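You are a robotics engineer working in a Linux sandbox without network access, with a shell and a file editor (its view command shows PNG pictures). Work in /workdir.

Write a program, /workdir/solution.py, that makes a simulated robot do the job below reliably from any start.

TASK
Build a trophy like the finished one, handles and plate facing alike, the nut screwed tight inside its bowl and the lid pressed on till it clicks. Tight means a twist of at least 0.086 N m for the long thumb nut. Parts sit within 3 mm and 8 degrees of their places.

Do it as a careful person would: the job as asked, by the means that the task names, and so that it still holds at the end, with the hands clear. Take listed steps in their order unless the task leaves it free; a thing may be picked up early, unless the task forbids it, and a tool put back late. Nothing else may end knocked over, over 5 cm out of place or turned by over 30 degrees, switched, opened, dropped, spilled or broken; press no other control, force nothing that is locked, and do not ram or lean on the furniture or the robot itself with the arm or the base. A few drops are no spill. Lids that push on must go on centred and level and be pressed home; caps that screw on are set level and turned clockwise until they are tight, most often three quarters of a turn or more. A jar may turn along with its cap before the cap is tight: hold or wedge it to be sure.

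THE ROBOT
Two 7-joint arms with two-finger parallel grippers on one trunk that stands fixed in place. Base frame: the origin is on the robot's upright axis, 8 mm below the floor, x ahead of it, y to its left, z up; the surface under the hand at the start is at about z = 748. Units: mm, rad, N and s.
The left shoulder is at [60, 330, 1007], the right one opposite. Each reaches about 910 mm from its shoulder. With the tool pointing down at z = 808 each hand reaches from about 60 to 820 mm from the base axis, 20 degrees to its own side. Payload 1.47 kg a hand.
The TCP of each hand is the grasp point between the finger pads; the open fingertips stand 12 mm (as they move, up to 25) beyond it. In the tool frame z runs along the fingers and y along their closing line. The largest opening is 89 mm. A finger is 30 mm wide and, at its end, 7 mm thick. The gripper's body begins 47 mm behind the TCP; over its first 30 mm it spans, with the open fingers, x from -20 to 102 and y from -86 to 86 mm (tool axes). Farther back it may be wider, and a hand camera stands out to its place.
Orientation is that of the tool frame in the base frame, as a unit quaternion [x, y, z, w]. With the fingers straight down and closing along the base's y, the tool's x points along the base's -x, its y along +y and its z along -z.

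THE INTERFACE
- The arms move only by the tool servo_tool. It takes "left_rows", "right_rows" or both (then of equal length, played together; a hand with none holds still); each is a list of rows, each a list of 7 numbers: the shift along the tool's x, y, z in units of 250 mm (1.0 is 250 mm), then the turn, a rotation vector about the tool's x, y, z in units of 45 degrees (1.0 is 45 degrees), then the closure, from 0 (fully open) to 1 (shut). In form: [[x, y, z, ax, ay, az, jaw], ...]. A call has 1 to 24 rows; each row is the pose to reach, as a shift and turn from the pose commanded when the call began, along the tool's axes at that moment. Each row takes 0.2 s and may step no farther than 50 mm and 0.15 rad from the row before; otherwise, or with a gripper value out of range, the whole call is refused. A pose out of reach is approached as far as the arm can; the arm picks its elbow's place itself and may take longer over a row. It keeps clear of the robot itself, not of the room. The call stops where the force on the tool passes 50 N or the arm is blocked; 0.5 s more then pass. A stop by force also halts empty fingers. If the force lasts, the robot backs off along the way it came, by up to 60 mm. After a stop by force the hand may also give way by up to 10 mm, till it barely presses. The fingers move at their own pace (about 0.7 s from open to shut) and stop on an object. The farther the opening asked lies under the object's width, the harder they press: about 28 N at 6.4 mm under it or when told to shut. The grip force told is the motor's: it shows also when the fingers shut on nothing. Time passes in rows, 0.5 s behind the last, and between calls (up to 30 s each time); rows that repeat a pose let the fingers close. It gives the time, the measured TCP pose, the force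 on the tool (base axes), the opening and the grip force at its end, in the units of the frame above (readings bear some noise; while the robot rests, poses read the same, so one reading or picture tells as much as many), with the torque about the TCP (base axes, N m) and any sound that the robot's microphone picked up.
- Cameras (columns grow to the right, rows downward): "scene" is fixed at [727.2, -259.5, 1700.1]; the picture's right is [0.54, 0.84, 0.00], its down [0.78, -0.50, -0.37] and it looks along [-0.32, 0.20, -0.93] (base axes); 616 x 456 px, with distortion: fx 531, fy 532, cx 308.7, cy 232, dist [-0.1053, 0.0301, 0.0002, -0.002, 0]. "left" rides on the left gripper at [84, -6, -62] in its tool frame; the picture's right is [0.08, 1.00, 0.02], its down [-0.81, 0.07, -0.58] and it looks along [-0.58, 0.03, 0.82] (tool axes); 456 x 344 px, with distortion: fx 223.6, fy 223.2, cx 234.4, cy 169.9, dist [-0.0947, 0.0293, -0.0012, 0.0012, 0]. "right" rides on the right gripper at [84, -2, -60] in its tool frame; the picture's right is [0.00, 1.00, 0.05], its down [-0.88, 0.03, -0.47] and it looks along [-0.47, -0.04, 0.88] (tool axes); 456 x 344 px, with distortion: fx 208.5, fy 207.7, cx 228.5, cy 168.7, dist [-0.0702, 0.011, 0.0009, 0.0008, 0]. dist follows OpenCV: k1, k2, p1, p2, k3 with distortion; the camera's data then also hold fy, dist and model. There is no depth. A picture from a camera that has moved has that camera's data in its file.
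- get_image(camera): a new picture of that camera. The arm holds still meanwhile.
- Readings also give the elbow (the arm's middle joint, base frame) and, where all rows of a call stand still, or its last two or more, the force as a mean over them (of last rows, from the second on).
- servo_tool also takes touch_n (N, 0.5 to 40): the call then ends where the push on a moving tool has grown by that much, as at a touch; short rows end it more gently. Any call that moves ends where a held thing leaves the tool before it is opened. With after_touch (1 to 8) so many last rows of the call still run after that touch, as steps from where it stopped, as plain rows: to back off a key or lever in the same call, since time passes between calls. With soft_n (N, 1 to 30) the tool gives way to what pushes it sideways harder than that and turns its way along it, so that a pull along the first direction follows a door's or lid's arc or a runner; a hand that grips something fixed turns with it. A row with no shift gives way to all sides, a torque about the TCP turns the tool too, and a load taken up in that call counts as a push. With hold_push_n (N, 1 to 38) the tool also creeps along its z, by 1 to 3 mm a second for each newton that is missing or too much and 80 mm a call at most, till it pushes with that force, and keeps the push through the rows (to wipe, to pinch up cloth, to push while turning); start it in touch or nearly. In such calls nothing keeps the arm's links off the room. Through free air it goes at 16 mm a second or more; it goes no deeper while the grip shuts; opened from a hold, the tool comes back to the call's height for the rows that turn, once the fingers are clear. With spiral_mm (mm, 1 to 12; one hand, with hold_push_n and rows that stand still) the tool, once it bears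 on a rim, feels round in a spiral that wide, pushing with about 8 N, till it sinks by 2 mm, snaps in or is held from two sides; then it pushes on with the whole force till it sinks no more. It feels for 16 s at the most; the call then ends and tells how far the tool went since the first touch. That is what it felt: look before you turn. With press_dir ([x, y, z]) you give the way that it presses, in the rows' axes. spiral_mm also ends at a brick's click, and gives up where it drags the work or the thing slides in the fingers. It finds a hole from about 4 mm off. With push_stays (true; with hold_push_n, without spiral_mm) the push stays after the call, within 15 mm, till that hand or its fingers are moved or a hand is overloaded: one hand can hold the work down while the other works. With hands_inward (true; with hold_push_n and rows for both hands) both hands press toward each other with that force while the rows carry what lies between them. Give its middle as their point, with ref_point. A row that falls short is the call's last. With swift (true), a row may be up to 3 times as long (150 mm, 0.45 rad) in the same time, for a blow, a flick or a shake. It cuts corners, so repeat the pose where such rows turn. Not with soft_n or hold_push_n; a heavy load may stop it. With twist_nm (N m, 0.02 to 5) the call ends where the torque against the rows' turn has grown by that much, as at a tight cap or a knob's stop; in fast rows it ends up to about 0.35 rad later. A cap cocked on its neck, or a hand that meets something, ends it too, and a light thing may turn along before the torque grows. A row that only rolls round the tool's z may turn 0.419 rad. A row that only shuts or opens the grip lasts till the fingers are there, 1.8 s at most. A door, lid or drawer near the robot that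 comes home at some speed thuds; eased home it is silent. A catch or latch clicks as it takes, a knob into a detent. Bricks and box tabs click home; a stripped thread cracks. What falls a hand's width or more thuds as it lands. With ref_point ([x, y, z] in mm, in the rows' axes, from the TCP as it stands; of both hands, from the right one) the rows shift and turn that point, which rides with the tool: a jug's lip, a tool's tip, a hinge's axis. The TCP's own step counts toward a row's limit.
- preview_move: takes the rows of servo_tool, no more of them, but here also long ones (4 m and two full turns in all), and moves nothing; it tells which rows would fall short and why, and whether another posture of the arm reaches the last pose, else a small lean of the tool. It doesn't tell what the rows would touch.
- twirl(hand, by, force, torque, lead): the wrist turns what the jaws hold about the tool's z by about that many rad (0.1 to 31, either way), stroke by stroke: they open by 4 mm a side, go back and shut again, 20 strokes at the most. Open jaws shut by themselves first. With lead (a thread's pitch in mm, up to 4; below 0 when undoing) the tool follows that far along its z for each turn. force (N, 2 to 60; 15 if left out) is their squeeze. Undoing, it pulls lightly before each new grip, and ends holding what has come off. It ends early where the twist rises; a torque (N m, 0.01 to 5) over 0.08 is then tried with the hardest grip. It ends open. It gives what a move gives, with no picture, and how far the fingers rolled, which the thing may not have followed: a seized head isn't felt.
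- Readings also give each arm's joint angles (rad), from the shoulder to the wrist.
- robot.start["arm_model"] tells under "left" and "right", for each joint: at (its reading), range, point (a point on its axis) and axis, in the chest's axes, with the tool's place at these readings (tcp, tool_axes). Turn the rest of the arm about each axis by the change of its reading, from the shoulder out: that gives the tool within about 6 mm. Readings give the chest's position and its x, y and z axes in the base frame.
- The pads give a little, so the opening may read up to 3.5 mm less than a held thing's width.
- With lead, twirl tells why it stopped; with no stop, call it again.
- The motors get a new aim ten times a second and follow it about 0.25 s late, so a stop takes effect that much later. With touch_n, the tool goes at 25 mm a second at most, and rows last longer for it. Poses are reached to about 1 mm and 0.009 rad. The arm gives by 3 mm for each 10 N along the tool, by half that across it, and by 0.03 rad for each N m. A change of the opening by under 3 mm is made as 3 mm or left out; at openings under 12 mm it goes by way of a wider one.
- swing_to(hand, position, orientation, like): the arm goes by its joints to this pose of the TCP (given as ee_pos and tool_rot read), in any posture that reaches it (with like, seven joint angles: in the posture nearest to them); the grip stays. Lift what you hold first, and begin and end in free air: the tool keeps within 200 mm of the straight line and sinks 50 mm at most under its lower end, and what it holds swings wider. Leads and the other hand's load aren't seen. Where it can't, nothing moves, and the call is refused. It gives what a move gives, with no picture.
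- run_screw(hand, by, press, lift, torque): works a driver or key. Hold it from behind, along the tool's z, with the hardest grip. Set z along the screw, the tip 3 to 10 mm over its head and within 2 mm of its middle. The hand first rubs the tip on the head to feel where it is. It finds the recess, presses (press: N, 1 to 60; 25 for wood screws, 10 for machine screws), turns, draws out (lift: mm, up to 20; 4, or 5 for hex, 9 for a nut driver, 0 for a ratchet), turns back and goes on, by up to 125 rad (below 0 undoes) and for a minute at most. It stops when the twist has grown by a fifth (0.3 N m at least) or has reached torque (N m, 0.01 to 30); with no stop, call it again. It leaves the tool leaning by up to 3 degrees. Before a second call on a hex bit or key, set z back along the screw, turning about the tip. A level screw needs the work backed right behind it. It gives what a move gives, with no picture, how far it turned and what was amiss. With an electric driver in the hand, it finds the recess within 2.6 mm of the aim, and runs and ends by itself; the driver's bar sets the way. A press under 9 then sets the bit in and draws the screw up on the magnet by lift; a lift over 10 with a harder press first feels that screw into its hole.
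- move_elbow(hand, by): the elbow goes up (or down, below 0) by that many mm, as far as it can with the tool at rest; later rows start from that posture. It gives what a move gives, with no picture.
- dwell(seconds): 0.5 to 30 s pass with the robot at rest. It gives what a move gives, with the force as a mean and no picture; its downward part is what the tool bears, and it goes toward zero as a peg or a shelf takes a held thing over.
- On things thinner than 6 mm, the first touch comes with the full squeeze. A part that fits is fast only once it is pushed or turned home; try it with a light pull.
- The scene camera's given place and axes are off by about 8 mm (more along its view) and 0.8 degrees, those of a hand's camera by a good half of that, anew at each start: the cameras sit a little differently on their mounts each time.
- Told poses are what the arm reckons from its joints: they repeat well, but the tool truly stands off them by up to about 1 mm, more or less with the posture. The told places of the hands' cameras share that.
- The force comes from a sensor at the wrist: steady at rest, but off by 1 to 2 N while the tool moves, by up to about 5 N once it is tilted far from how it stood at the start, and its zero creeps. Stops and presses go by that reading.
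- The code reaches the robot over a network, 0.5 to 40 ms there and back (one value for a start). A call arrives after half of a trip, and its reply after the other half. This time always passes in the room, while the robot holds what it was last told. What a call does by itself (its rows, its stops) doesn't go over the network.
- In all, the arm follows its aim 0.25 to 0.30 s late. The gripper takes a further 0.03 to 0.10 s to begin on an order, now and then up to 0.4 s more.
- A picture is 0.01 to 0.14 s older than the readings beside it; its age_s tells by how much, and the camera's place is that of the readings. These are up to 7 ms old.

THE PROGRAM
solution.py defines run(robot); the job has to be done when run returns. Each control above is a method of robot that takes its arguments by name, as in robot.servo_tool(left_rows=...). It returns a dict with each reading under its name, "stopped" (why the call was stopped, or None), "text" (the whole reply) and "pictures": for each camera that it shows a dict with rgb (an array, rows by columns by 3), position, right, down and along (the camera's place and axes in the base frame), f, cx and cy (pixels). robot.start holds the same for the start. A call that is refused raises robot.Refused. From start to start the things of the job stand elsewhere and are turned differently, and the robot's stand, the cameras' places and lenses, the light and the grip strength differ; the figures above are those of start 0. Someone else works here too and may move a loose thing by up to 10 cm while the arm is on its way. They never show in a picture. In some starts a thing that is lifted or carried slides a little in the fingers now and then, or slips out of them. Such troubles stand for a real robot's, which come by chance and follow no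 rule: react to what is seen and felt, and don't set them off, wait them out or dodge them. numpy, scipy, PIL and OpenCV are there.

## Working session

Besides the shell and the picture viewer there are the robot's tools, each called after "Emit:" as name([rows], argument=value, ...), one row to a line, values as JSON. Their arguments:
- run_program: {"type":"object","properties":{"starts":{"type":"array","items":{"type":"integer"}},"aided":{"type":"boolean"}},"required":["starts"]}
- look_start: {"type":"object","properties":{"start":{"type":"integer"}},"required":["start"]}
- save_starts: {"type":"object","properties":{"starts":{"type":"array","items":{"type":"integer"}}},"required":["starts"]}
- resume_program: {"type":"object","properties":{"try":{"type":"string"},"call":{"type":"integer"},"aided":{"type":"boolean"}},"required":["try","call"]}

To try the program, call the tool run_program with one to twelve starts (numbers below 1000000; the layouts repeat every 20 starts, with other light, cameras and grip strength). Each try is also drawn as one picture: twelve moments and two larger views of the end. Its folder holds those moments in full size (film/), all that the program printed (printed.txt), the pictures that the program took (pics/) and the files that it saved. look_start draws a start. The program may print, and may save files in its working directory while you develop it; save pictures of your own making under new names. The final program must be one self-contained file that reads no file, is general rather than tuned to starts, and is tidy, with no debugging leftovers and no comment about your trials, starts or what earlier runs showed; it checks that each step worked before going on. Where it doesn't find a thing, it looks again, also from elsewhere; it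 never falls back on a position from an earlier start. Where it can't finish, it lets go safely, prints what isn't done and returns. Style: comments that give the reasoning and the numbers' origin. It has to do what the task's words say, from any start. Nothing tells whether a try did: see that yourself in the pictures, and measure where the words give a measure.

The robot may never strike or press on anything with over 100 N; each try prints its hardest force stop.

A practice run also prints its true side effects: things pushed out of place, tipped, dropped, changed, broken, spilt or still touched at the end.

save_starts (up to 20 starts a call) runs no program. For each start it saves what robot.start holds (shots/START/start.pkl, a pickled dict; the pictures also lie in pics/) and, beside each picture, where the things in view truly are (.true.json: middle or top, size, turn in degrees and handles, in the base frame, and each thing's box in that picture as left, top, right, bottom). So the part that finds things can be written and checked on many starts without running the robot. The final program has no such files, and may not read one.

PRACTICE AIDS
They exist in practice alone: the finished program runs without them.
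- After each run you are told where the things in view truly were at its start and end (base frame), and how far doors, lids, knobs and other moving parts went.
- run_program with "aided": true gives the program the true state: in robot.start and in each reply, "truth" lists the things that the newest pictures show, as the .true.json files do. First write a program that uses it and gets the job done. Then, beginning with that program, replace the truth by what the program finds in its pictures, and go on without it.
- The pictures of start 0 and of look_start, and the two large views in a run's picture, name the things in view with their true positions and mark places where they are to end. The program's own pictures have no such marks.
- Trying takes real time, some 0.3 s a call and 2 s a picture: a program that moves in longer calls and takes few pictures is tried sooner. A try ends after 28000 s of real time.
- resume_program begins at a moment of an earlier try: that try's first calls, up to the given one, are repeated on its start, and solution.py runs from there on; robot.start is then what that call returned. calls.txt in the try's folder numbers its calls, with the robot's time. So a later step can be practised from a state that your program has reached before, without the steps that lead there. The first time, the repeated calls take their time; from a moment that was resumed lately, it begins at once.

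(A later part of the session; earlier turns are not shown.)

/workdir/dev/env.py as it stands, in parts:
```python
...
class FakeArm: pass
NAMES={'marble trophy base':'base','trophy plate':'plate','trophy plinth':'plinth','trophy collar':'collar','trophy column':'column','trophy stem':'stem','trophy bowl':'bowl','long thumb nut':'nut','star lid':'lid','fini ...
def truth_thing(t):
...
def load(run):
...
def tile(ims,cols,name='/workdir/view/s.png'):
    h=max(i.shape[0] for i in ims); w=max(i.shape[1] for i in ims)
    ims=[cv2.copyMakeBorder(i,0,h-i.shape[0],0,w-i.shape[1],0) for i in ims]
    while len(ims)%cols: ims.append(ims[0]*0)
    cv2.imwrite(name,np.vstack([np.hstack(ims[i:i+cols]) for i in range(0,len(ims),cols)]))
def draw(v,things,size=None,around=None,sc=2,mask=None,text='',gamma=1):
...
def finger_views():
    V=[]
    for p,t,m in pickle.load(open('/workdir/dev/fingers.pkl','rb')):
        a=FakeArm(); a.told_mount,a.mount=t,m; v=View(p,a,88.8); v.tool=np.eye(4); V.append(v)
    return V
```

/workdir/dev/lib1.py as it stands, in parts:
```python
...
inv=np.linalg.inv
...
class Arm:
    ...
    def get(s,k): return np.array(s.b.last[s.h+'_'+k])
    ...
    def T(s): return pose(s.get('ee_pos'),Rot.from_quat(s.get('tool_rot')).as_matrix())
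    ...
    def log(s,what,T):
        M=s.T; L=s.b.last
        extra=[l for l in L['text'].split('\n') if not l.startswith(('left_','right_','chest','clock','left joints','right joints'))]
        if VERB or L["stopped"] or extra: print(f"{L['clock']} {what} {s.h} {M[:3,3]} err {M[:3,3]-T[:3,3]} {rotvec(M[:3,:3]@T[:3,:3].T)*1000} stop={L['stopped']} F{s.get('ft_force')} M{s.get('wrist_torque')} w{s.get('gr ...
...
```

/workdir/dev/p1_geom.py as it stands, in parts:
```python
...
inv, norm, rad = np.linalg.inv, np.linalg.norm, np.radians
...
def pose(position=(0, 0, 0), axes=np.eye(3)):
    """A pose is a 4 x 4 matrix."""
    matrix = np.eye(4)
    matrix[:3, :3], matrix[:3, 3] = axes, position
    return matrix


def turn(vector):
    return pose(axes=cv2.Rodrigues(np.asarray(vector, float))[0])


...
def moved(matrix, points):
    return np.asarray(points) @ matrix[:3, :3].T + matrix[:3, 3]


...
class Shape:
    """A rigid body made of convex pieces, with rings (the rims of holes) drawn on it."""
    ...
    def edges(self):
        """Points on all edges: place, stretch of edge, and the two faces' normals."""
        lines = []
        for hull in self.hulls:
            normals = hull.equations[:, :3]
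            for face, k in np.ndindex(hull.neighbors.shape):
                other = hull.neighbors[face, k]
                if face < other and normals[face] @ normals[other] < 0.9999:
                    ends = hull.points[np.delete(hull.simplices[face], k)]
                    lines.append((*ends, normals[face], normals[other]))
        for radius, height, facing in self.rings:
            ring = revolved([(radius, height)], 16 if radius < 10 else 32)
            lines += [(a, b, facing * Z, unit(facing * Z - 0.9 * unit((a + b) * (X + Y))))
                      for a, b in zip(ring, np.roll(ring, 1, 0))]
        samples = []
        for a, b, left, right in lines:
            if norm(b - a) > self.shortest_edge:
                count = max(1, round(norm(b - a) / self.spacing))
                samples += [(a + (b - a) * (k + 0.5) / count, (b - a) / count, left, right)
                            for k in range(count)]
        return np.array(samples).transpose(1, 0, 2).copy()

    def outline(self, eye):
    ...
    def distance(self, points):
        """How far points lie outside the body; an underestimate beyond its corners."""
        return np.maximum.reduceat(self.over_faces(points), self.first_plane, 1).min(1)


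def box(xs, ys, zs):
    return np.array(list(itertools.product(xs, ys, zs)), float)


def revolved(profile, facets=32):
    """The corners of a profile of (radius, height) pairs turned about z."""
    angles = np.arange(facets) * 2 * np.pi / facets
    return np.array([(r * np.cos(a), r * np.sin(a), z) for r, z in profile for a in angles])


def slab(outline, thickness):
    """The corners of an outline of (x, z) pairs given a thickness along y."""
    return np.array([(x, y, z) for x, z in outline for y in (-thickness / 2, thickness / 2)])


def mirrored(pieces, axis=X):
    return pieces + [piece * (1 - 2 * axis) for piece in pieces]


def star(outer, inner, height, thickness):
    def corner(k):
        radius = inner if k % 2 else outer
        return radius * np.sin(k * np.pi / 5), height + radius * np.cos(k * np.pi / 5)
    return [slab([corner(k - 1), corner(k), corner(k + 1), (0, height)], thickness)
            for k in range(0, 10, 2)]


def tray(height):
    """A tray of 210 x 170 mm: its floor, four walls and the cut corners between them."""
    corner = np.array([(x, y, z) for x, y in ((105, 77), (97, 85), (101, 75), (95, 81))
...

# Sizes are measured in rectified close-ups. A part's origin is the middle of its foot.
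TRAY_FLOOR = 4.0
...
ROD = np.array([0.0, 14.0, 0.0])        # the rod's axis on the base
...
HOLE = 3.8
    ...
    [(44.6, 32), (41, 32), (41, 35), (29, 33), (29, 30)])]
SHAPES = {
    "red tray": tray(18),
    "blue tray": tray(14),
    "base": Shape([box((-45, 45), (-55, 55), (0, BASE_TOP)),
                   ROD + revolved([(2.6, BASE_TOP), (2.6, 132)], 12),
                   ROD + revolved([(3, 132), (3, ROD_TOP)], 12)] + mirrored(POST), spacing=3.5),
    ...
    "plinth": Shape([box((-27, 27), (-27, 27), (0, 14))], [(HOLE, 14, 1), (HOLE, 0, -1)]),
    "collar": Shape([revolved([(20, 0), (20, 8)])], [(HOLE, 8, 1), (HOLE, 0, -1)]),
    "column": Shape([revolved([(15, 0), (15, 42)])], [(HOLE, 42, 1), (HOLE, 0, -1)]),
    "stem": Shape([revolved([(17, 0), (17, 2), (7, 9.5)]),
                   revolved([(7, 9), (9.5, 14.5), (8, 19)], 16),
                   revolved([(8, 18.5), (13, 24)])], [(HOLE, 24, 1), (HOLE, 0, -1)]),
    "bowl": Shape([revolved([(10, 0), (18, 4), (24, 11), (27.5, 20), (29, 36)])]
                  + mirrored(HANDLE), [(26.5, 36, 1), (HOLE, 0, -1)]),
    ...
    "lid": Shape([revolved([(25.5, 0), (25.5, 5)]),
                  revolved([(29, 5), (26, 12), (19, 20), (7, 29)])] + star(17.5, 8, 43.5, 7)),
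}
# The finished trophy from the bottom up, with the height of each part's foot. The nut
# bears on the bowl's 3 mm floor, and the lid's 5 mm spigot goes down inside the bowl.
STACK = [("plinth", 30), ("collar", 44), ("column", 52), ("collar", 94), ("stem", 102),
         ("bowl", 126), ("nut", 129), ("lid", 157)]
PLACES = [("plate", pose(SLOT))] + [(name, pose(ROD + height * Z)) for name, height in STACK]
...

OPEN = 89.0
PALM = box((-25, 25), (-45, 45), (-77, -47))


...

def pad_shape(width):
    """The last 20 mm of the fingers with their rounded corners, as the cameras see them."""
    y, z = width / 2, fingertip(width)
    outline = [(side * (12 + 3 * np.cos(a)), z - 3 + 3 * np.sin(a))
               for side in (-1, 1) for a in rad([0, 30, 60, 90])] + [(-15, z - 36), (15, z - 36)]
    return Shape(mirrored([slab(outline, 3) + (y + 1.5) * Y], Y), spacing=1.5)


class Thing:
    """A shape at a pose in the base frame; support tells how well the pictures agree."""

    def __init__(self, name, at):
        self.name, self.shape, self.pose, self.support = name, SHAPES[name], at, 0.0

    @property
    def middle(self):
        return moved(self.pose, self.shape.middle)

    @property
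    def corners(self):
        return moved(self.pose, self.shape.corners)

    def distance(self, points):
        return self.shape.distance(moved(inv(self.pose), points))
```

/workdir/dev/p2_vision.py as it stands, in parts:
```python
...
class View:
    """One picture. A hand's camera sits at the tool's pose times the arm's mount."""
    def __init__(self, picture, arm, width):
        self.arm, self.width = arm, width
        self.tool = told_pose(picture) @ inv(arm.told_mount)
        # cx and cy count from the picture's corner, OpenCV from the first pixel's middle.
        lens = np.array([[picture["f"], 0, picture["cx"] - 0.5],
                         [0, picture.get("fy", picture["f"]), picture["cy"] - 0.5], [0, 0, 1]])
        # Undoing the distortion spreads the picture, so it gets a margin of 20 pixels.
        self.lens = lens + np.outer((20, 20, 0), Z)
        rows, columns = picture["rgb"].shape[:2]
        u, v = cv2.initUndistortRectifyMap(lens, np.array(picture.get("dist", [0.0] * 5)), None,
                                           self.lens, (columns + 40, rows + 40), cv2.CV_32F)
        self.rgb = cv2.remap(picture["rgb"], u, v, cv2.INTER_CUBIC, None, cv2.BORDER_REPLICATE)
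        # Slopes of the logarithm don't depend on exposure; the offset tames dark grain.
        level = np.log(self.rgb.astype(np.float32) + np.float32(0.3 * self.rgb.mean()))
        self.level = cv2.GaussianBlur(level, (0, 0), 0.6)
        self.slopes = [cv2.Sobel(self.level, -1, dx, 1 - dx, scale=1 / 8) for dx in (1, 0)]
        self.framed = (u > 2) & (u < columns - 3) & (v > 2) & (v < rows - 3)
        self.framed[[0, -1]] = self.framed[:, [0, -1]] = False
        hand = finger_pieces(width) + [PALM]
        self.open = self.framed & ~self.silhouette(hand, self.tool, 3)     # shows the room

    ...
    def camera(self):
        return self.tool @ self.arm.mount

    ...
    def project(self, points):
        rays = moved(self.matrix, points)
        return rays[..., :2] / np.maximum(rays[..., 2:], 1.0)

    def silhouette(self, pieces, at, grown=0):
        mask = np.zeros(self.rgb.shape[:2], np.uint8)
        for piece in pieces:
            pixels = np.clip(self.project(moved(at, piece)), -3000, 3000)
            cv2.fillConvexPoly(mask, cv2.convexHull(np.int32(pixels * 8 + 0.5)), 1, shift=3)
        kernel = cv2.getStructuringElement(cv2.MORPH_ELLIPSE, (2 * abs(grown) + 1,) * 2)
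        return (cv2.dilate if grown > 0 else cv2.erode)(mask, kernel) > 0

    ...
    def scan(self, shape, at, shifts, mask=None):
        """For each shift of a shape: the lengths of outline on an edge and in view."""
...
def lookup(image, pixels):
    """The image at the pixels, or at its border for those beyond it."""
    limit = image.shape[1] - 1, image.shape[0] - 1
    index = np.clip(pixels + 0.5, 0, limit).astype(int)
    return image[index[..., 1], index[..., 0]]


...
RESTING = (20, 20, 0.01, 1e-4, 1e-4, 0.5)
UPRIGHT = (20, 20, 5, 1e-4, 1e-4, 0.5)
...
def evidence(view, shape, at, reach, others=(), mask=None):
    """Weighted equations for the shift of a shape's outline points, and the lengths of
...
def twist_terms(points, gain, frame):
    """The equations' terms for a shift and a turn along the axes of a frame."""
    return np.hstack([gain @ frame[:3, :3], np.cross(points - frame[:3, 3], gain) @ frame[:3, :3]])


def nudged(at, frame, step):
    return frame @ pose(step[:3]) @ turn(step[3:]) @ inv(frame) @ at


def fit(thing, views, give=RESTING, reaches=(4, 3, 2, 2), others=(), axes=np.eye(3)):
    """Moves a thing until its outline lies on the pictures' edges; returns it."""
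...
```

```bash
cd /workdir && cat >> dev/env.py <<'E'
def load_cal(r,like=None):
    S,arms,truth=load(r); D=pickle.load(open('/workdir/dev/true_mounts.pkl','rb'))[like or r]
    for h,a in arms.items(): a.mount=a.told_mount@D[h]
    return S,arms,truth
E
cat > dev/t3.py <<'E'
exec(open('/workdir/dev/env.py').read())
D={'red tray':[],'blue tray':[]}
for r in pickle.load(open('dev/true_mounts.pkl','rb')):
    S,arms,truth=load_cal(r)
    for t in truth:
        if t.name not in D: continue
        for s in S:
            if s['tag']!='cal': continue
            v=s['v']; eye=moved(inv(t.pose),v.camera[:3,3])
            for n,h,l in ((X,105,60),(-X,105,60),(Y,85,80),(-Y,85,80)):
                P=n*h+np.linspace(-l,l,15)[:,None]*np.cross(Z,n)+12*Z; d=np.arange(-12,14,.25)
                px=v.project(moved(t.pose,P[:,None]+d[:,None]*n))
                if not lookup(v.open,px).all(): continue
                c=np.median(cv2.remap(v.level,np.float32(px),None,cv2.INTER_CUBIC),0); g=norm(np.gradient(cv2.GaussianBlur(c,(1,9),0),axis=0),axis=1)
                D[t.name].append(((eye@n-h)/(eye[2]-12),d[g.argmax()]))
for k,x in D.items():
    x=np.array(x); print(k,[(round(float(a),1),np.median(x[abs(x[:,0]-a)<.1,1]).item()) for a in np.arange(-1.2,1.3,.2) if (abs(x[:,0]-a)<.1).sum()>2])
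E
python dev/t3.py
```

```text
red tray [(-1.2, -0.75), (-1.0, -0.75), (-0.8, -0.75), (-0.6, -1.0), (-0.4, -1.5), (-0.2, -1.75), (-0.0, -1.75), (0.2, 1.5), (0.4, 2.25), (0.6, 4.0), (0.8, 7.5), (1.0, 8.875), (1.2, 10.0)]
blue tray [(-1.2, 0.25), (-1.0, -0.25), (-0.8, -1.0), (-0.6, -1.25), (-0.4, -1.5), (-0.2, -1.5), (-0.0, -1.375), (0.2, 1.0), (0.4, 3.0), (0.6, 3.75), (0.8, 6.75), (1.0, 9.5), (1.2, 9.75)]
```

```bash
cd /workdir && python - <<'E'
s=open('dev/p1_geom.py').read()
a=s.index('def star('); b=s.index('# Sizes are measured')
s=s[:a]+'''def star(outer, inner, height, thickness):
    """Five points that overlap in the middle, so that no seam between them shows."""
    def corner(k, radius):
        return radius * np.sin(k * np.pi / 5), height + radius * np.cos(k * np.pi / 5)
    middle = slab([corner(k, inner) for k in range(1, 10, 2)], thickness + 0.6)
    return [middle] + [slab([corner(k - 1, inner), corner(k, outer), corner(k + 1, inner),
                             (0, height)], thickness) for k in range(0, 10, 2)]


'''+s[b:]
s=s.replace('''    "red tray": tray(18),
    "blue tray": tray(14),
''','''    "tray": Shape([np.vstack([box((-103.2, 103.2), (-73, 73), (1, 13.5)),
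                              box((-93, 93), (-83.2, 83.2), (1, 13.5))])],
                  spacing=8, shortest_edge=50),
''')
a=s.index('def pad_shape('); b=s.index('class Thing')
s=s[:a]+'''class OpenFingers:
    """The silhouette of the open fingers as the hand's own camera sees it."""

    @staticmethod
    def outline(_eye):
        corners = OPEN / 2 * Y + [(-15, 0.4, -24), (-15, 0.4, 11), (11, 0.4, 11), (14, 2.5, 11),
                                  (14, 8.2, 11), (14, 8.2, -4), (14, 9.2, -6), (14, 9.2, -28)]
        ends = np.array(mirrored([np.vstack([
            np.linspace(a, b, round(norm(b - a)), endpoint=False)
            for a, b in zip(corners, corners[1:])])], Y))
        return np.vstack(ends[:, 1:] + ends[:, :-1]) / 2, np.vstack(np.diff(ends, axis=1))


'''+s[b:]
open('dev/p1_geom.py','w').write(s)
s=open('dev/env.py').read()
s=s.replace(":'red tray'",":'tray'").replace(":'blue tray'",":'tray'")
open('dev/env.py','w').write(s)
E
cat > dev/t3.py <<'E'
exec(open('/workdir/dev/env.py').read())
from ortho import ortho
S,arms,truth=load_cal('runs/006_start13','runs/005_start13')
t=[t for t in truth if t.name=='finished trophy'][0]; ims=[]
fit(t,[S[i]['v'] for i in (9,10,11)]); print(t.support)
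for i in (9,10,11):
    v=S[i]['v']; o=moved(t.pose,ROD); e=v.camera[:3,3]-o; print(norm(e[:2]),e[2])
    ims.append(draw(v,[t],640,t.corners[t.corners[:,2]>t.pose[2,3]+90]))
for name,i in (('stem',12),('stem',13),('bowl',15),('lid',17),('collar',35),('collar',13)):
    v=S[i]['v']; t=min([t for t in truth if t.name==name],key=lambda t:norm(t.middle-v.camera[:3,3])); fit(t,[v]); ims.append(draw(v,[t],320,t.corners,text=name))
cv2.imwrite('view/s.png',np.vstack([np.hstack(ims[:3]),np.hstack(ims[3:])]))
E
python dev/t3.py
```

```text
0.572567904799796
151.82901012778018 177.83882717929475
160.72959808361398 143.03454823778566
175.8340536577927 132.65515737306498
```

View /workdir/view/s.png

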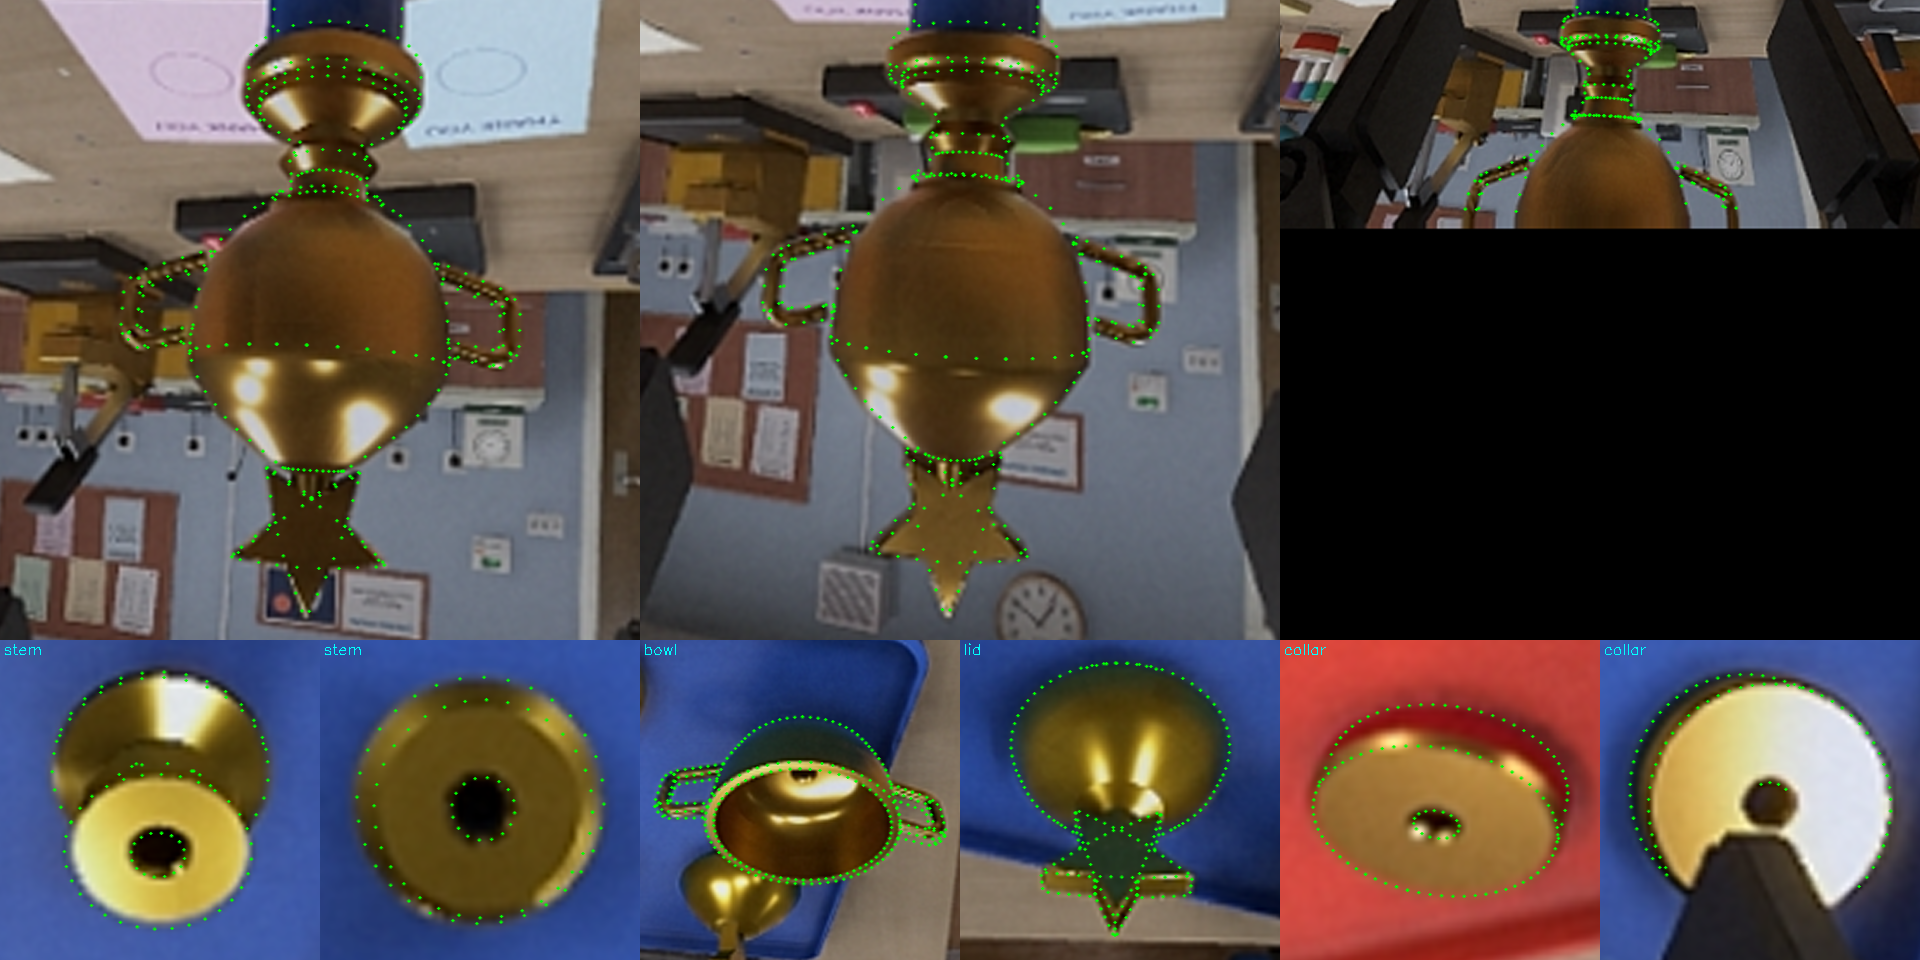

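```bash
cd /workdir && python - <<'E'
s=open('dev/p1_geom.py').read()
a=s.index('def star('); b=s.index('# Sizes are measured')
s=s[:a]+'''def star(outer, inner, height, thickness):
    def corner(k):
        radius = inner if k % 2 else outer
        return radius * np.sin(k * np.pi / 5), height + radius * np.cos(k * np.pi / 5)
    return [slab([corner(k - 1), corner(k), corner(k + 1), (0, height)], thickness)
            for k in range(0, 10, 2)]


'''+s[b:]
s=s.replace('''        return np.array(samples).transpose(1, 0, 2).copy()
''','''        points, _, left, right = samples = np.array(samples).transpose(1, 0, 2)
        # Where two pieces meet flush, the body goes on beyond one face: no edge shows.
        beyond = [self.distance(points + a * left + b * right) < 0
                  for a, b in ((0.3, -0.1), (-0.1, 0.3), (0.3, 0.3))]
        return samples[:, ~(beyond[0] | beyond[1]) | beyond[2]].copy()
''')
s=s.replace('''Shape([revolved([(20, 0), (20, 8)])], [(HOLE, 8, 1)''','''Shape([revolved([(19.5, 0), (20, 4), (19.2, 8)])], [(HOLE, 8, 1)''')
s=s.replace('''revolved([(17, 0), (17, 2), (7, 9.5)]),
                   revolved([(7, 9), (9.5, 14.5), (8, 19)], 16),
                   revolved([(8, 18.5), (13, 24)])''','''revolved([(16.7, 0), (16.2, 2), (7, 9.5)]),
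                   revolved([(6.5, 9), (10.3, 14.5), (7.5, 19)], 16),
                   revolved([(7.5, 18.5), (12.1, 24)])''')
s=s.replace("(10, 0), (18, 4), (24, 11), (27.5, 20), (29, 36)","(11, 0), (17, 5), (23, 12), (27, 21), (29, 36)")
s=s.replace("(29, 5), (26, 12), (19, 20), (7, 29)","(28.7, 5), (25.5, 12), (18.5, 20), (7, 28)")
s=s.replace('("nut", 129), ("lid", 157)','("nut", 137), ("lid", 156.5)').replace("bears on the bowl's 3 mm floor","bears on the bowl's 11 mm floor")
open('dev/p1_geom.py','w').write(s)
E
cat > dev/t3.py <<'E'
exec(open('/workdir/dev/env.py').read())
g=np.arange(-14,14.1,1); G=box(g,g,2*g); E=[]
for v in finger_views():
    m=v.arm.mount; v.arm.mount=v.arm.told_mount.copy(); a,n=v.scan(OpenFingers,v.tool,G@v.camera[:3,:3].T,v.framed); s=a/(n+100); k=s.argmax()
    v.arm.mount=v.arm.mount@pose(-G[k]); E.append(f"{norm(moved(inv(m),10*Z)-moved(inv(v.arm.mount),10*Z)):.1f} {s[k]:.2f}/{s[norm((G-G[k])*[1,1,.5],axis=1)>4].max():.2f}")
print(E)
ims=[]
for r in pickle.load(open('dev/true_mounts.pkl','rb')):
    S,arms,truth=load_cal(r); T=[t for t in truth if t.name=='finished trophy']
    if not T: print(r,'none'); continue
    t=T[0]; V=[s['v'] for s in S if s['tag']=='cal']; c=moved(t.pose,ROD+np.arange(20,170,10)[:,None]*Z)
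    v=max(V,key=lambda v:lookup(v.open,v.project(c)).mean()*1000+min(400,norm((v.camera[:3,3]-t.middle)[:2])))
    ims.append(draw(v,[],270,t.corners,text=r[-2:]))
tile(ims,7)
E
python dev/t3.py
```

```text
['0.9 0.72/0.48', '0.7 0.72/0.50', '1.6 0.67/0.47', '1.0 0.74/0.49', '1.1 0.71/0.51', '0.7 0.60/0.41', '1.7 0.77/0.49', '0.7 0.72/0.51', '1.2 0.73/0.51', '1.0 0.76/0.52', '2.0 0.69/0.49', '2.3 0.74/0.51', '1.2 0.71/0.51', '1.1 0.71/0.49', '0.7 0.74/0.52', '1.0 0.77/0.52', '1.1 0.68/0.47', '1.5 0.76/0.52', '1.0 0.75/0.51', '1.9 0.63/0.46', '1.4 0.73/0.50', '0.3 0.77/0.55', '1.0 0.66/0.51', '0.9 0.67/0.53', '1.8 0.71/0.50', '1.6 0.74/0.48', '0.4 0.75/0.55', '1.1 0.73/0.51']
```

View /workdir/view/s.png

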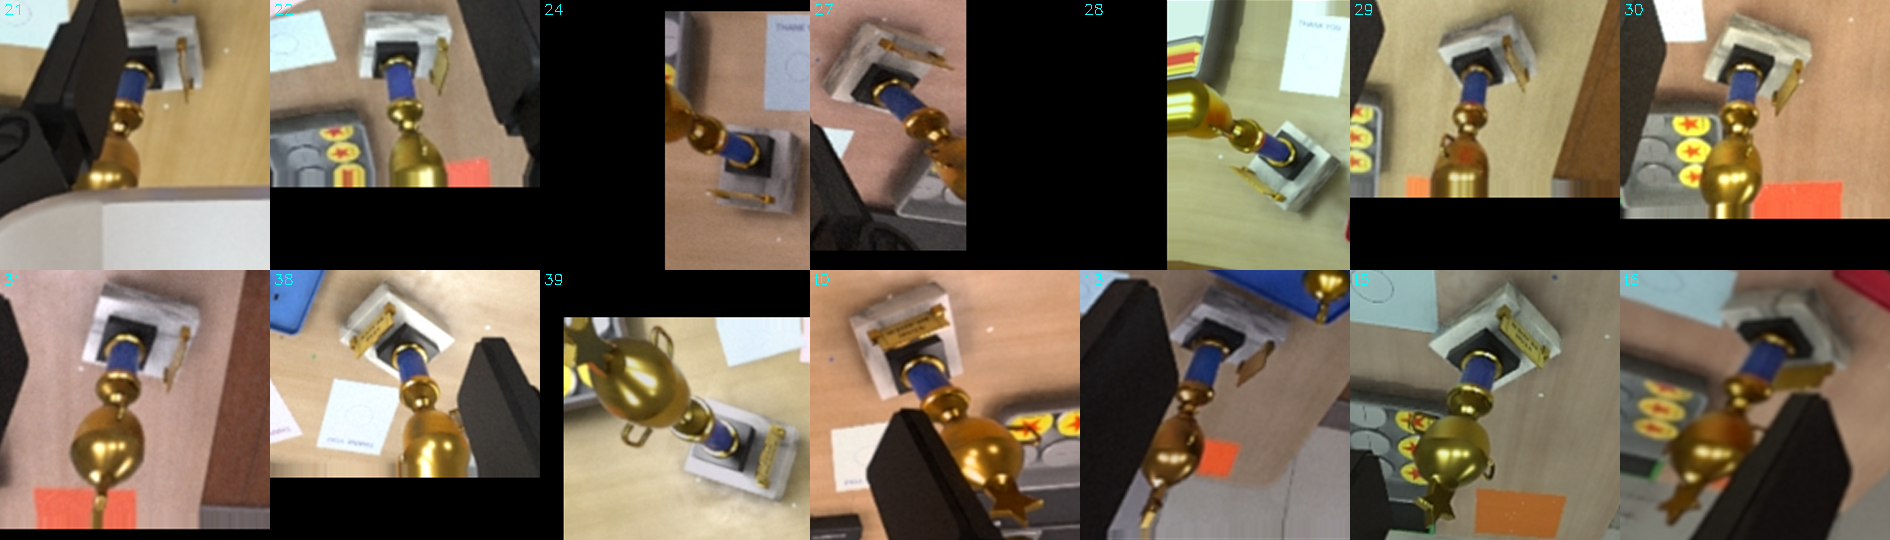

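```bash
cd /workdir
python - <<'E'
s=open('dev/p1_geom.py').read()
s=s.replace('''
OPEN = 89.0
''','''
# The turn about its own z after which a thing has the same outline; the rest are round.
PERIOD = {"base": 2 * np.pi, "finished trophy": 2 * np.pi, "tray": np.pi, "plate": np.pi,
          "bowl": np.pi, "lid": np.pi, "plinth": np.pi / 2}
# How things lie when they don't stand upright, as turns in degrees.
FALLEN = {"nut": [90 * Y], "column": [90 * Y], "stem": [101 * Y, 180 * Y], "plate": [90 * X],
          "plinth": [90 * X], "bowl": [180 * X, 75 * X], "lid": [120 * X, 120 * Y]}


def resting_poses(name, fallen):
    """The ways that a thing can rest at the origin, with their rims about 6 mm apart."""
    poses = []
    for lean in [0 * X] + (FALLEN.get(name, []) if fallen else []):
        shape, leaning = SHAPES[name], turn(rad(lean))
        leaning = leaning @ pose(-shape.middle)
        corners = moved(leaning, shape.corners)
        period = 2 * np.pi if lean.any() else PERIOD.get(name, 0)
        count = 1 + int(period * norm(corners[:, :2], axis=1).max() / 6)
        poses += [pose(-corners[:, 2].min() * Z) @ turn(k * period / count * Z) @ leaning
                  for k in range(count)]
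    return poses


OPEN = 89.0
''')
open('dev/p1_geom.py','w').write(s)
E
cat >> dev/p2_vision.py <<'E'
def seeing(views, point, count):
    """The nearest views that show a point."""
    showing = [view for view in views if lookup(view.open, view.project(point))]
    return sorted(showing, key=lambda view: norm(view.camera[:3, 3] - point))[:count]


def search(name, views, spots, rests, others=(), give=RESTING, count=5):
    """The likeliest poses of a thing that rests on one of the spots, the best first."""
    shape = SHAPES[name]
    # Edges that belong to things already found can't speak for another.
    masks = {view: view.open & ~view.silhouette(
        [moved(other.pose, piece) for other in others for piece in other.shape.pieces], pose(), 1)
        for view in views}
    scores, ways = np.zeros(len(spots)), np.zeros(len(spots), int)
    tiles = spots[:, :2] // 150 @ (1000, 1)       # an outline hardly changes within a tile
    for tile in np.unique(tiles):
        members = np.flatnonzero(tiles == tile)
        centre = spots[members].mean(0)
        nearest = seeing(views, centre + shape.middle[2] * Z / 2, 4)
        for way, rest in enumerate(rests if nearest else ()):
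            matched, shown = sum(view.scan(shape, pose(centre) @ rest, spots[members] - centre,
                                           masks[view]) for view in nearest)
            score = matched / (shown + 0.2 * shown.max() + 20)
            better = score > scores[members]
            scores[members[better]], ways[members[better]] = score[better], way
    found = []
    while len(found) < count and scores.any():
        best = scores.argmax()
        scores[norm((spots - spots[best])[:, :2], axis=1) < 0.5 * shape.radius] = 0
        thing = Thing(name, pose(spots[best]) @ rests[ways[best]])
        nearest = seeing(views, spots[best], 8)
        if nearest:
            found.append(fit(thing, nearest, give, others=others))
    return sorted(found, key=lambda thing: -thing.support)


def colours(view, points):
    """The logarithm of the colour at points, relative to the table's wood; NaN if hidden."""
    pixels = view.project(points)
    colour = np.log(lookup(view.rgb, pixels) + 8.0) - view.arm.wood
    return np.where(lookup(view.open, pixels)[..., None], colour, np.nan)


def typical(samples, axis=0):
    """The median of what isn't NaN."""
    return np.ma.median(np.ma.masked_invalid(samples), axis).filled(np.nan)


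def tint(thing, views):
    """A thing's typical colour as redness, blueness and lightness relative to the wood."""
    inside = (thing.corners + thing.middle) / 2
    red, green, blue = typical(np.vstack([colours(view, inside) for view in views]))
    return np.array([red - green, blue - green, green])


E
cat > dev/p3_find.py <<'E'
# --------------------------------------------------------------------- the bench

def grid(step, height):
    """Points all over the part of the table that the arms can reach."""
    return np.stack(np.broadcast_arrays(np.arange(200, 850, step)[:, None],
                                        np.arange(-750, 750, step), height), -1).astype(float)


def aim_camera(view):
    """Corrects a camera's told place roughly, by where it sees its own open fingers."""
    steps = np.arange(-16.0, 17)
    shifts = box(steps, steps, 2 * steps)          # the error is largest along the view
    matched, shown = view.scan(OpenFingers, view.tool, shifts @ view.camera[:3, :3].T, view.framed)
    view.arm.mount = view.arm.mount @ pose(-shifts[(matched / (shown + 100)).argmax()])


def calibrate(fingers, views, things):
    """Fits both cameras' mounts, the things' places and their common height all at once:
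    the fingers fix where a camera sits, and views from all sides fix where it looks.
    Returns by how much the things, and so the table, rose."""
    arms = [view.arm for view in fingers]
    give = np.array(([5] * 3 + [0.006] * 3) * 2 + [10] + [10, 10, 0.2] * len(things))
    total = np.zeros(len(give))
    for reach in (4, 3, 2, 2):
        normal, pull = np.diag(give ** -2), -total * give ** -2
        sights = [(view, None) for view in fingers] + [
            (view, k) for k, thing in enumerate(things) for view in seeing(views, thing.middle, 12)]
        for view, k in sights:
            columns = [6 * arms.index(view.arm) + axis for axis in range(6)]
            if k is None:
                points, gain, offsets, _ = evidence(view, OpenFingers, view.tool, reach, (), view.framed)
                terms, weight = -twist_terms(points, gain, view.camera), FINGER_WEIGHT
            else:
                points, gain, offsets, _ = evidence(view, things[k].shape, things[k].pose, reach)
                own = twist_terms(points, gain, pose(things[k].middle))[:, (2, 0, 1, 5)]
                terms, weight = np.hstack([-twist_terms(points, gain, view.camera), own]), 1
                columns += [12, 13 + 3 * k, 14 + 3 * k, 15 + 3 * k]
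            normal[np.ix_(columns, columns)] += weight * terms.T @ terms
            pull[columns] += weight * terms.T @ offsets
        step = np.linalg.solve(normal, pull)
        total += step
        for arm, change in zip(arms, step[:12].reshape(2, 6)):
            arm.mount = nudged(arm.mount, arm.mount, change)
        for thing, (x, y, yaw) in zip(things, step[13:].reshape(-1, 3)):
            thing.pose = nudged(thing.pose, pose(thing.middle), (x, y, step[12], 0, 0, yaw))
    return total[12]


FINGER_WEIGHT = 10
E
cat > dev/t4.py <<'E'
exec(open('/workdir/dev/env.py').read())
from multiprocessing import Pool
cv2.setNumThreads(1)
def one(r):
    S,arms,truth=load(r); V=[s['v'] for s in S if s['tag']=='cal']; F=[]; out=[r[-2:]]; t0=time.time()
    G=grid(4,745)
    for h,a in arms.items():
        s=[s for s in S if s['cam']==h and s['tag']=='cal']
        F.append(View(dict(s[0]['pic'],rgb=np.mean([x['pic']['rgb'] for x in s],0).astype(np.uint8)),a,OPEN)); aim_camera(F[-1])
        a.wood=0; a.wood=typical(np.vstack([colours(x['v'],G[60:130:3,60:-60:3].reshape(-1,3)) for x in s]))
    M=np.nan_to_num(typical([colours(v,G) for v in V])); trays=[]
    for w in ((1,-1,0),(-1,0,1)):
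        k=cv2.blur(M@w,(35,35)).argmax(); c=G.reshape(-1,3)[k]; g=np.arange(-32,33,4.)
        sp=box(g,g,np.arange(-18,19,6.))+c
        trays+=search('tray',V,sp,resting_poses('tray',False),give=UPRIGHT,count=1)
    z=np.mean([t.pose[2,3] for t in trays])
    for t in trays: t.pose[2,3]=z
    z+=calibrate(F,V,trays); zt=[t for t in truth if t.name=='tray'][0]
    zt=[t for s in S for t in s['truth'] if 'marble' in t['name']][0]['foot_top_z'][0]
    err=lambda t:min([norm((t.middle-u.middle)[:2]) for u in truth if u.name==t.name])
    out.append(f"z {z-zt:.1f} "+' '.join(f"{t.support:.2f}/{err(t):.1f}" for t in trays)+f" t{time.time()-t0:.0f}")
    G=grid(3,z).reshape(-1,3); G=G[np.min([norm(G-t.middle,axis=1) for t in trays],0)<300]; ins=np.zeros(len(G),bool)
    for t in trays: ins|=(abs(moved(inv(t.pose),G))[:,:2]<(103,83)).all(1)
    G[ins,2]+=4; found=[]
    for name in ('base','bowl','lid','plinth','column','collar','collar','stem','plate','nut'):
        t0=time.time(); C=search(name,V,G[~ins] if name=='base' else G,resting_poses(name,name=='nut'),found+[t for t in truth if 'finis' in t.name])
        good=[c for c in C if err(c)<5]; bad=[c for c in C if err(c)>=5]
        out.append(f"{name} "+(f"{good[0].support:.2f}/{err(good[0]):.1f}" if good else 'MISS')+(f" x{bad[0].support:.2f}" if bad else '')+f" t{time.time()-t0:.0f}")
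        if good: found.append(good[0])
    return ' | '.join(out),[(t.name,tint(t,seeing(V,t.middle,5))) for t in found]
R=list(pickle.load(open('dev/true_mounts.pkl','rb')))[:int(sys.argv[1])]; T=[]
for o,t in Pool(2).imap(one,R): print(o,flush=True); T+=t
for n in dict(T): x=np.array([t for k,t in T if k==n]); print(n,x.min(0),x.max(0))
E
export OMP_NUM_THREADS=1 OPENBLAS_NUM_THREADS=1; time python dev/t4.py 4
```

```text
21 | z -0.8 0.70/0.9 0.73/1.8 t1 | base 0.67/1.2 x0.32 t9 | bowl 0.60/0.8 x0.26 t4 | lid 0.62/0.9 x0.28 t2 | plinth 0.81/1.0 x0.54 t1 | column 0.75/0.4 x0.24 t0 | collar 0.84/0.5 x0.52 t0 | collar 0.76/0.8 x0.52 t0 | stem 0.67/0.6 x0.25 t0 | plate MISS x0.51 t2 | nut 0.53/4.6 x0.56 t2
22 | z -0.3 0.83/0.3 0.65/2.3 t1 | base 0.70/0.7 x0.25 t8 | bowl 0.61/0.3 x0.20 t3 | lid 0.70/0.7 x0.23 t2 | plinth 0.83/1.0 x0.37 t1 | column 0.87/0.6 x0.25 t0 | collar 0.78/0.4 x0.34 t0 | collar 0.75/0.5 x0.34 t0 | stem 0.62/0.4 x0.24 t0 | plate MISS x0.60 t1 | nut 0.43/0.5 x0.47 t2
24 | z -9.1 0.60/2.9 0.69/0.7 t2 | base 0.46/1.8 x0.28 t8 | bowl 0.39/0.6 x0.21 t3 | lid 0.34/1.7 x0.17 t2 | plinth 0.47/1.7 x0.42 t1 | column 0.34/2.9 x0.21 t0 | collar 0.50/2.9 x0.53 t0 | collar 0.45/2.2 x0.53 t0 | stem 0.30/1.9 x0.22 t0 | plate MISS x0.48 t2 | nut 0.43/2.6 x0.44 t2
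27 | z 0.9 0.61/5.7 0.73/0.9 t1 | base 0.68/1.3 x0.27 t8 | bowl 0.57/1.1 x0.26 t3 | lid 0.63/1.5 x0.23 t2 | plinth 0.78/0.7 x0.55 t1 | column 0.73/0.8 x0.27 t0 | collar 0.77/0.6 x0.38 t0 | collar 0.75/1.0 x0.38 t0 | stem 0.64/1.3 x0.22 t0 | plate MISS x0.60 t2 | nut 0.31/1.2 x0.44 t2
base [-0.18  0.05  0.18] [-0.13  0.26  0.41]
bowl [-0.01 -0.9  -0.54] [ 0.09 -0.42 -0.21]
lid [ 0.12 -1.11 -0.67] [ 0.2  -0.6  -0.49]
plinth [-0.2   0.12 -1.26] [-0.12  0.28 -0.93]
column [-0.4   0.83 -0.89] [-0.11  0.98 -0.57]
collar [-0.28 -0.73 -0.68] [ 0.15 -0.37  0.66]
stem [ 0.01 -1.03 -0.65] [ 0.13 -0.66 -0.14]
nut [-0.23  0.06 -0.33] [-0.03  0.27  0.2 ]
real	0m42.666s
user	1m22.840s
sys	0m0.286s
```

```bash
cd /workdir && cat > dev/t3.py <<'E'
exec(open('/workdir/dev/env.py').read())
ims=[]
for r in list(pickle.load(open('dev/true_mounts.pkl','rb')))[:6]:
    S,arms,truth=load_cal(r); V=[s['v'] for s in S if s['tag']=='cal']
    for n in ('plate','nut'):
        t=[t for t in truth if t.name==n][0]; W=seeing(V,t.middle,8); p=t.middle; fit(t,W)
        for v in W[:4]: ims.append(draw(v,[t],160,(t.corners-t.middle)*1.2+t.middle,text=f"{t.support:.2f} {norm(p-t.middle):.1f}"))
tile(ims,12)
E
python dev/t3.py
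```

```text
(no output)
```

View /workdir/view/s.png

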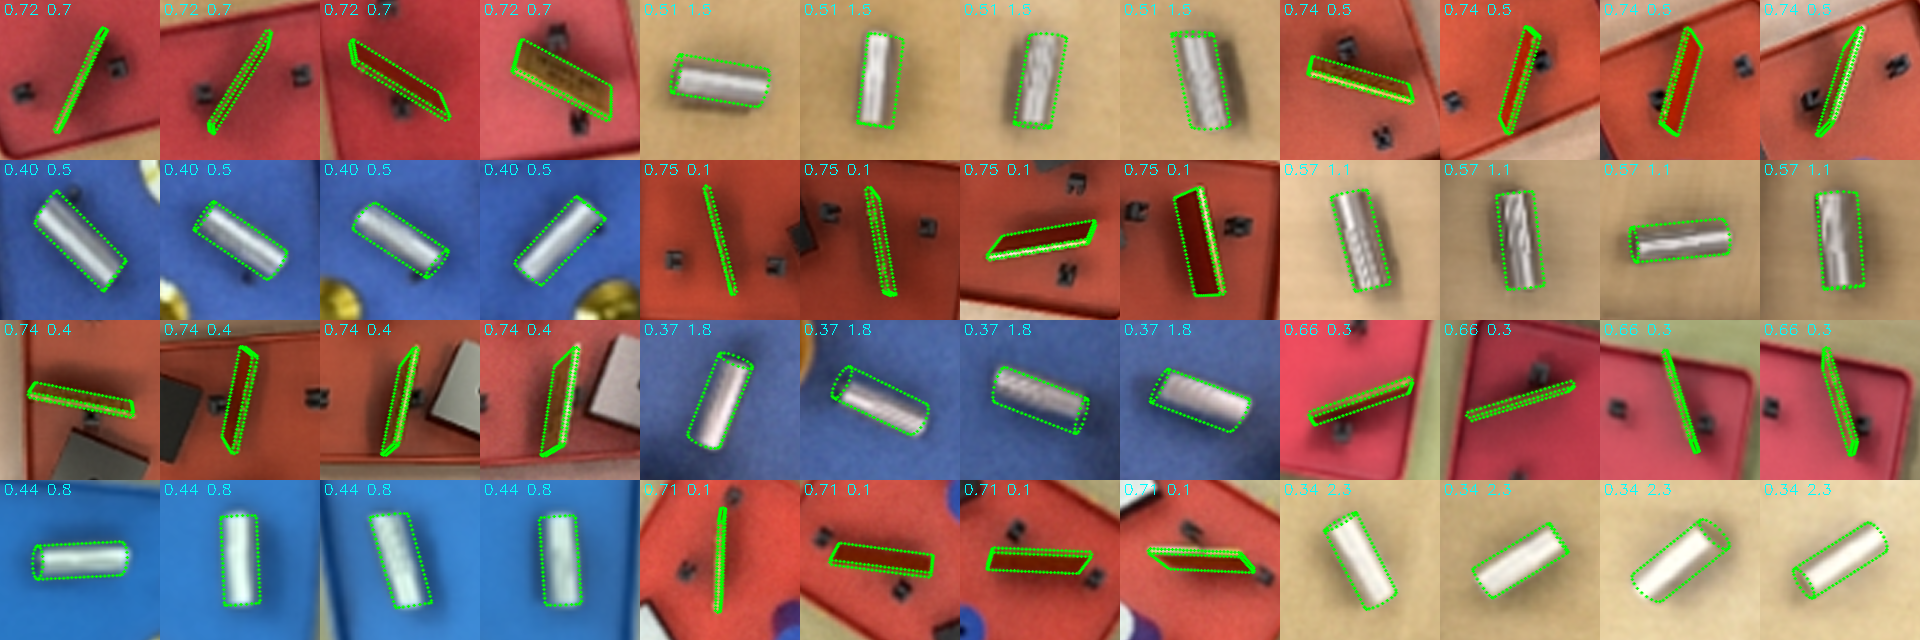

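```bash
cd /workdir && python - <<'E'
s=open('dev/p1_geom.py').read()
a=s.index('    "tray": Shape('); b=s.index('    "base": Shape(')
s=s[:a]+'''    "tray": Shape(mirrored([box((100.2, 103.2), (-73, 73), (1, 13.5))])
                  + mirrored([box((-93, 93), (80.2, 83.2), (1, 13.5))] + mirrored([TRAY_CORNER]), Y),
                  spacing=8, shortest_edge=50),
'''+s[b:]
s=s.replace('''SHAPES = {''','''TRAY_CORNER = np.array([(x, y, z) for z in (1, 13.5) for x, y in (
    (100.2, 73), (103.2, 73), (101, 81), (93, 83.2), (93, 80.2))])
SHAPES = {''')
s=s.replace('with their rims about 6 mm apart','with their ends about 4 mm apart').replace('.max() / 6)','.max() / 4)')
open('dev/p1_geom.py','w').write(s)
s=open('dev/p2_vision.py').read()
a=s.index('def search(')
s=s[:a]+'''def colours(view, points):
    """The logarithm of the colour at points, relative to the table's wood; NaN if hidden."""
    pixels = view.project(points)
    colour = np.log(lookup(view.rgb, pixels) + 8.0) - view.arm.wood
    return np.where(lookup(view.open, pixels)[..., None], colour, np.nan)


def typical(samples):
    """The median of what isn't NaN; NaN where nothing was seen."""
    return np.ma.median(np.ma.masked_invalid(samples), 0).filled(np.nan)


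# The least and the most blueness (blue over green) and lightness, as colours() counts
# them, with room to spare for glare. What isn't listed is of brass.
TINTS = {"base": ((-0.15, -0.3), (0.6, 1.5)), "plinth": ((-0.15, -3), (0.7, 0.1)),
         "column": ((0.4, -2), (2.5, 0.5)), "nut": ((-0.1, -0.8), (0.7, 1.5)),
         "tray": ((-3, -3), (3, 3)), "finished trophy": ((-3, -3), (3, 3))}
BRASS = ((-3, -3), (0.0, 1.5))


def likeness(thing, views):
    """The support of the outline, lessened where the colour inside it is wrong."""
    inside = (thing.corners + thing.middle) / 2
    _, green, blue = np.nan_to_num(typical(np.vstack([colours(view, inside) for view in views])))
    tint = np.array([blue - green, green])
    return thing.support / (1 + 4 * norm(tint - np.clip(tint, *TINTS.get(thing.name, BRASS))))


def search(name, views, spots, rests, others=(), give=RESTING, count=5):
    """The likeliest poses of a thing that rests on one of the spots, the best first."""
    shape = SHAPES[name]
    # Edges that belong to things already found can't speak for another.
    masks = {view: view.open & ~view.silhouette(
        [moved(other.pose, piece) for other in others for piece in other.shape.pieces], pose(), 1)
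        for view in views}
    scores, ways = np.zeros(len(spots)), np.zeros(len(spots), int)
    tiles = (spots - spots.min(0, initial=1e4))[:, :2] // 160 @ (1000, 1)
    for tile in np.unique(tiles):                 # an outline hardly changes within a tile
        members = np.flatnonzero(tiles == tile)
        centre = spots[members].mean(0)
        nearest = seeing(views, centre, 5)
        for way, rest in enumerate(rests if nearest else ()):
            matched, shown = sum(view.scan(shape, pose(centre) @ rest, spots[members] - centre,
                                           masks[view]) for view in nearest)
            score = matched / (shown + 0.2 * shown.max() + 20)
            better = score > scores[members]
            scores[members[better]], ways[members[better]] = score[better], way
    found = []
    while len(found) < count and scores.any():
        best = scores.argmax()
        scores[norm((spots - spots[best])[:, :2], axis=1) < 0.5 * shape.radius] = 0
        thing = Thing(name, pose(spots[best]) @ rests[ways[best]])
        nearest = seeing(views, spots[best], 8)
        if nearest:
            thing.support = likeness(fit(thing, nearest, give, others=others), nearest)
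            found.append(thing)
    return sorted(found, key=lambda thing: -thing.support)


'''
s=s.replace('''        # Undoing the''','''        # Undoing the''').replace("self.level = cv2.GaussianBlur(level","level = cv2.GaussianBlur(level").replace("cv2.Sobel(self.level","cv2.Sobel(level")
open('dev/p2_vision.py','w').write(s)
s=open('dev/p3_find.py').read()
s=s.replace("for reach in (4, 3, 2, 2):","for reach in (6, 4, 3, 2, 2):")
open('dev/p3_find.py','w').write(s)
E
cat > dev/t3.py <<'E'
exec(open('/workdir/dev/env.py').read())
ims=[]
for r in list(pickle.load(open('dev/true_mounts.pkl','rb')))[:12]:
    S,arms,truth=load_cal(r); V=[s['v'] for s in S if s['tag']=='cal']; z=[t for t in truth if t.name=='base'][0].pose[2,3]
    G=grid(2.5,z+5); E=[]
    for v in V:
        p=v.project(G); E.append(np.where(lookup(v.open,p),lookup(norm(np.dstack(v.slopes),axis=2),p),np.nan))
    E=np.nan_to_num(typical(E),nan=1); im=np.dstack([E>.025,E>.04,E>.06]).astype(np.uint8)*255; ims.append(im[::-1,::-1].copy())
tile(ims,3)
E
python dev/t3.py
```

```text
(no output)
```

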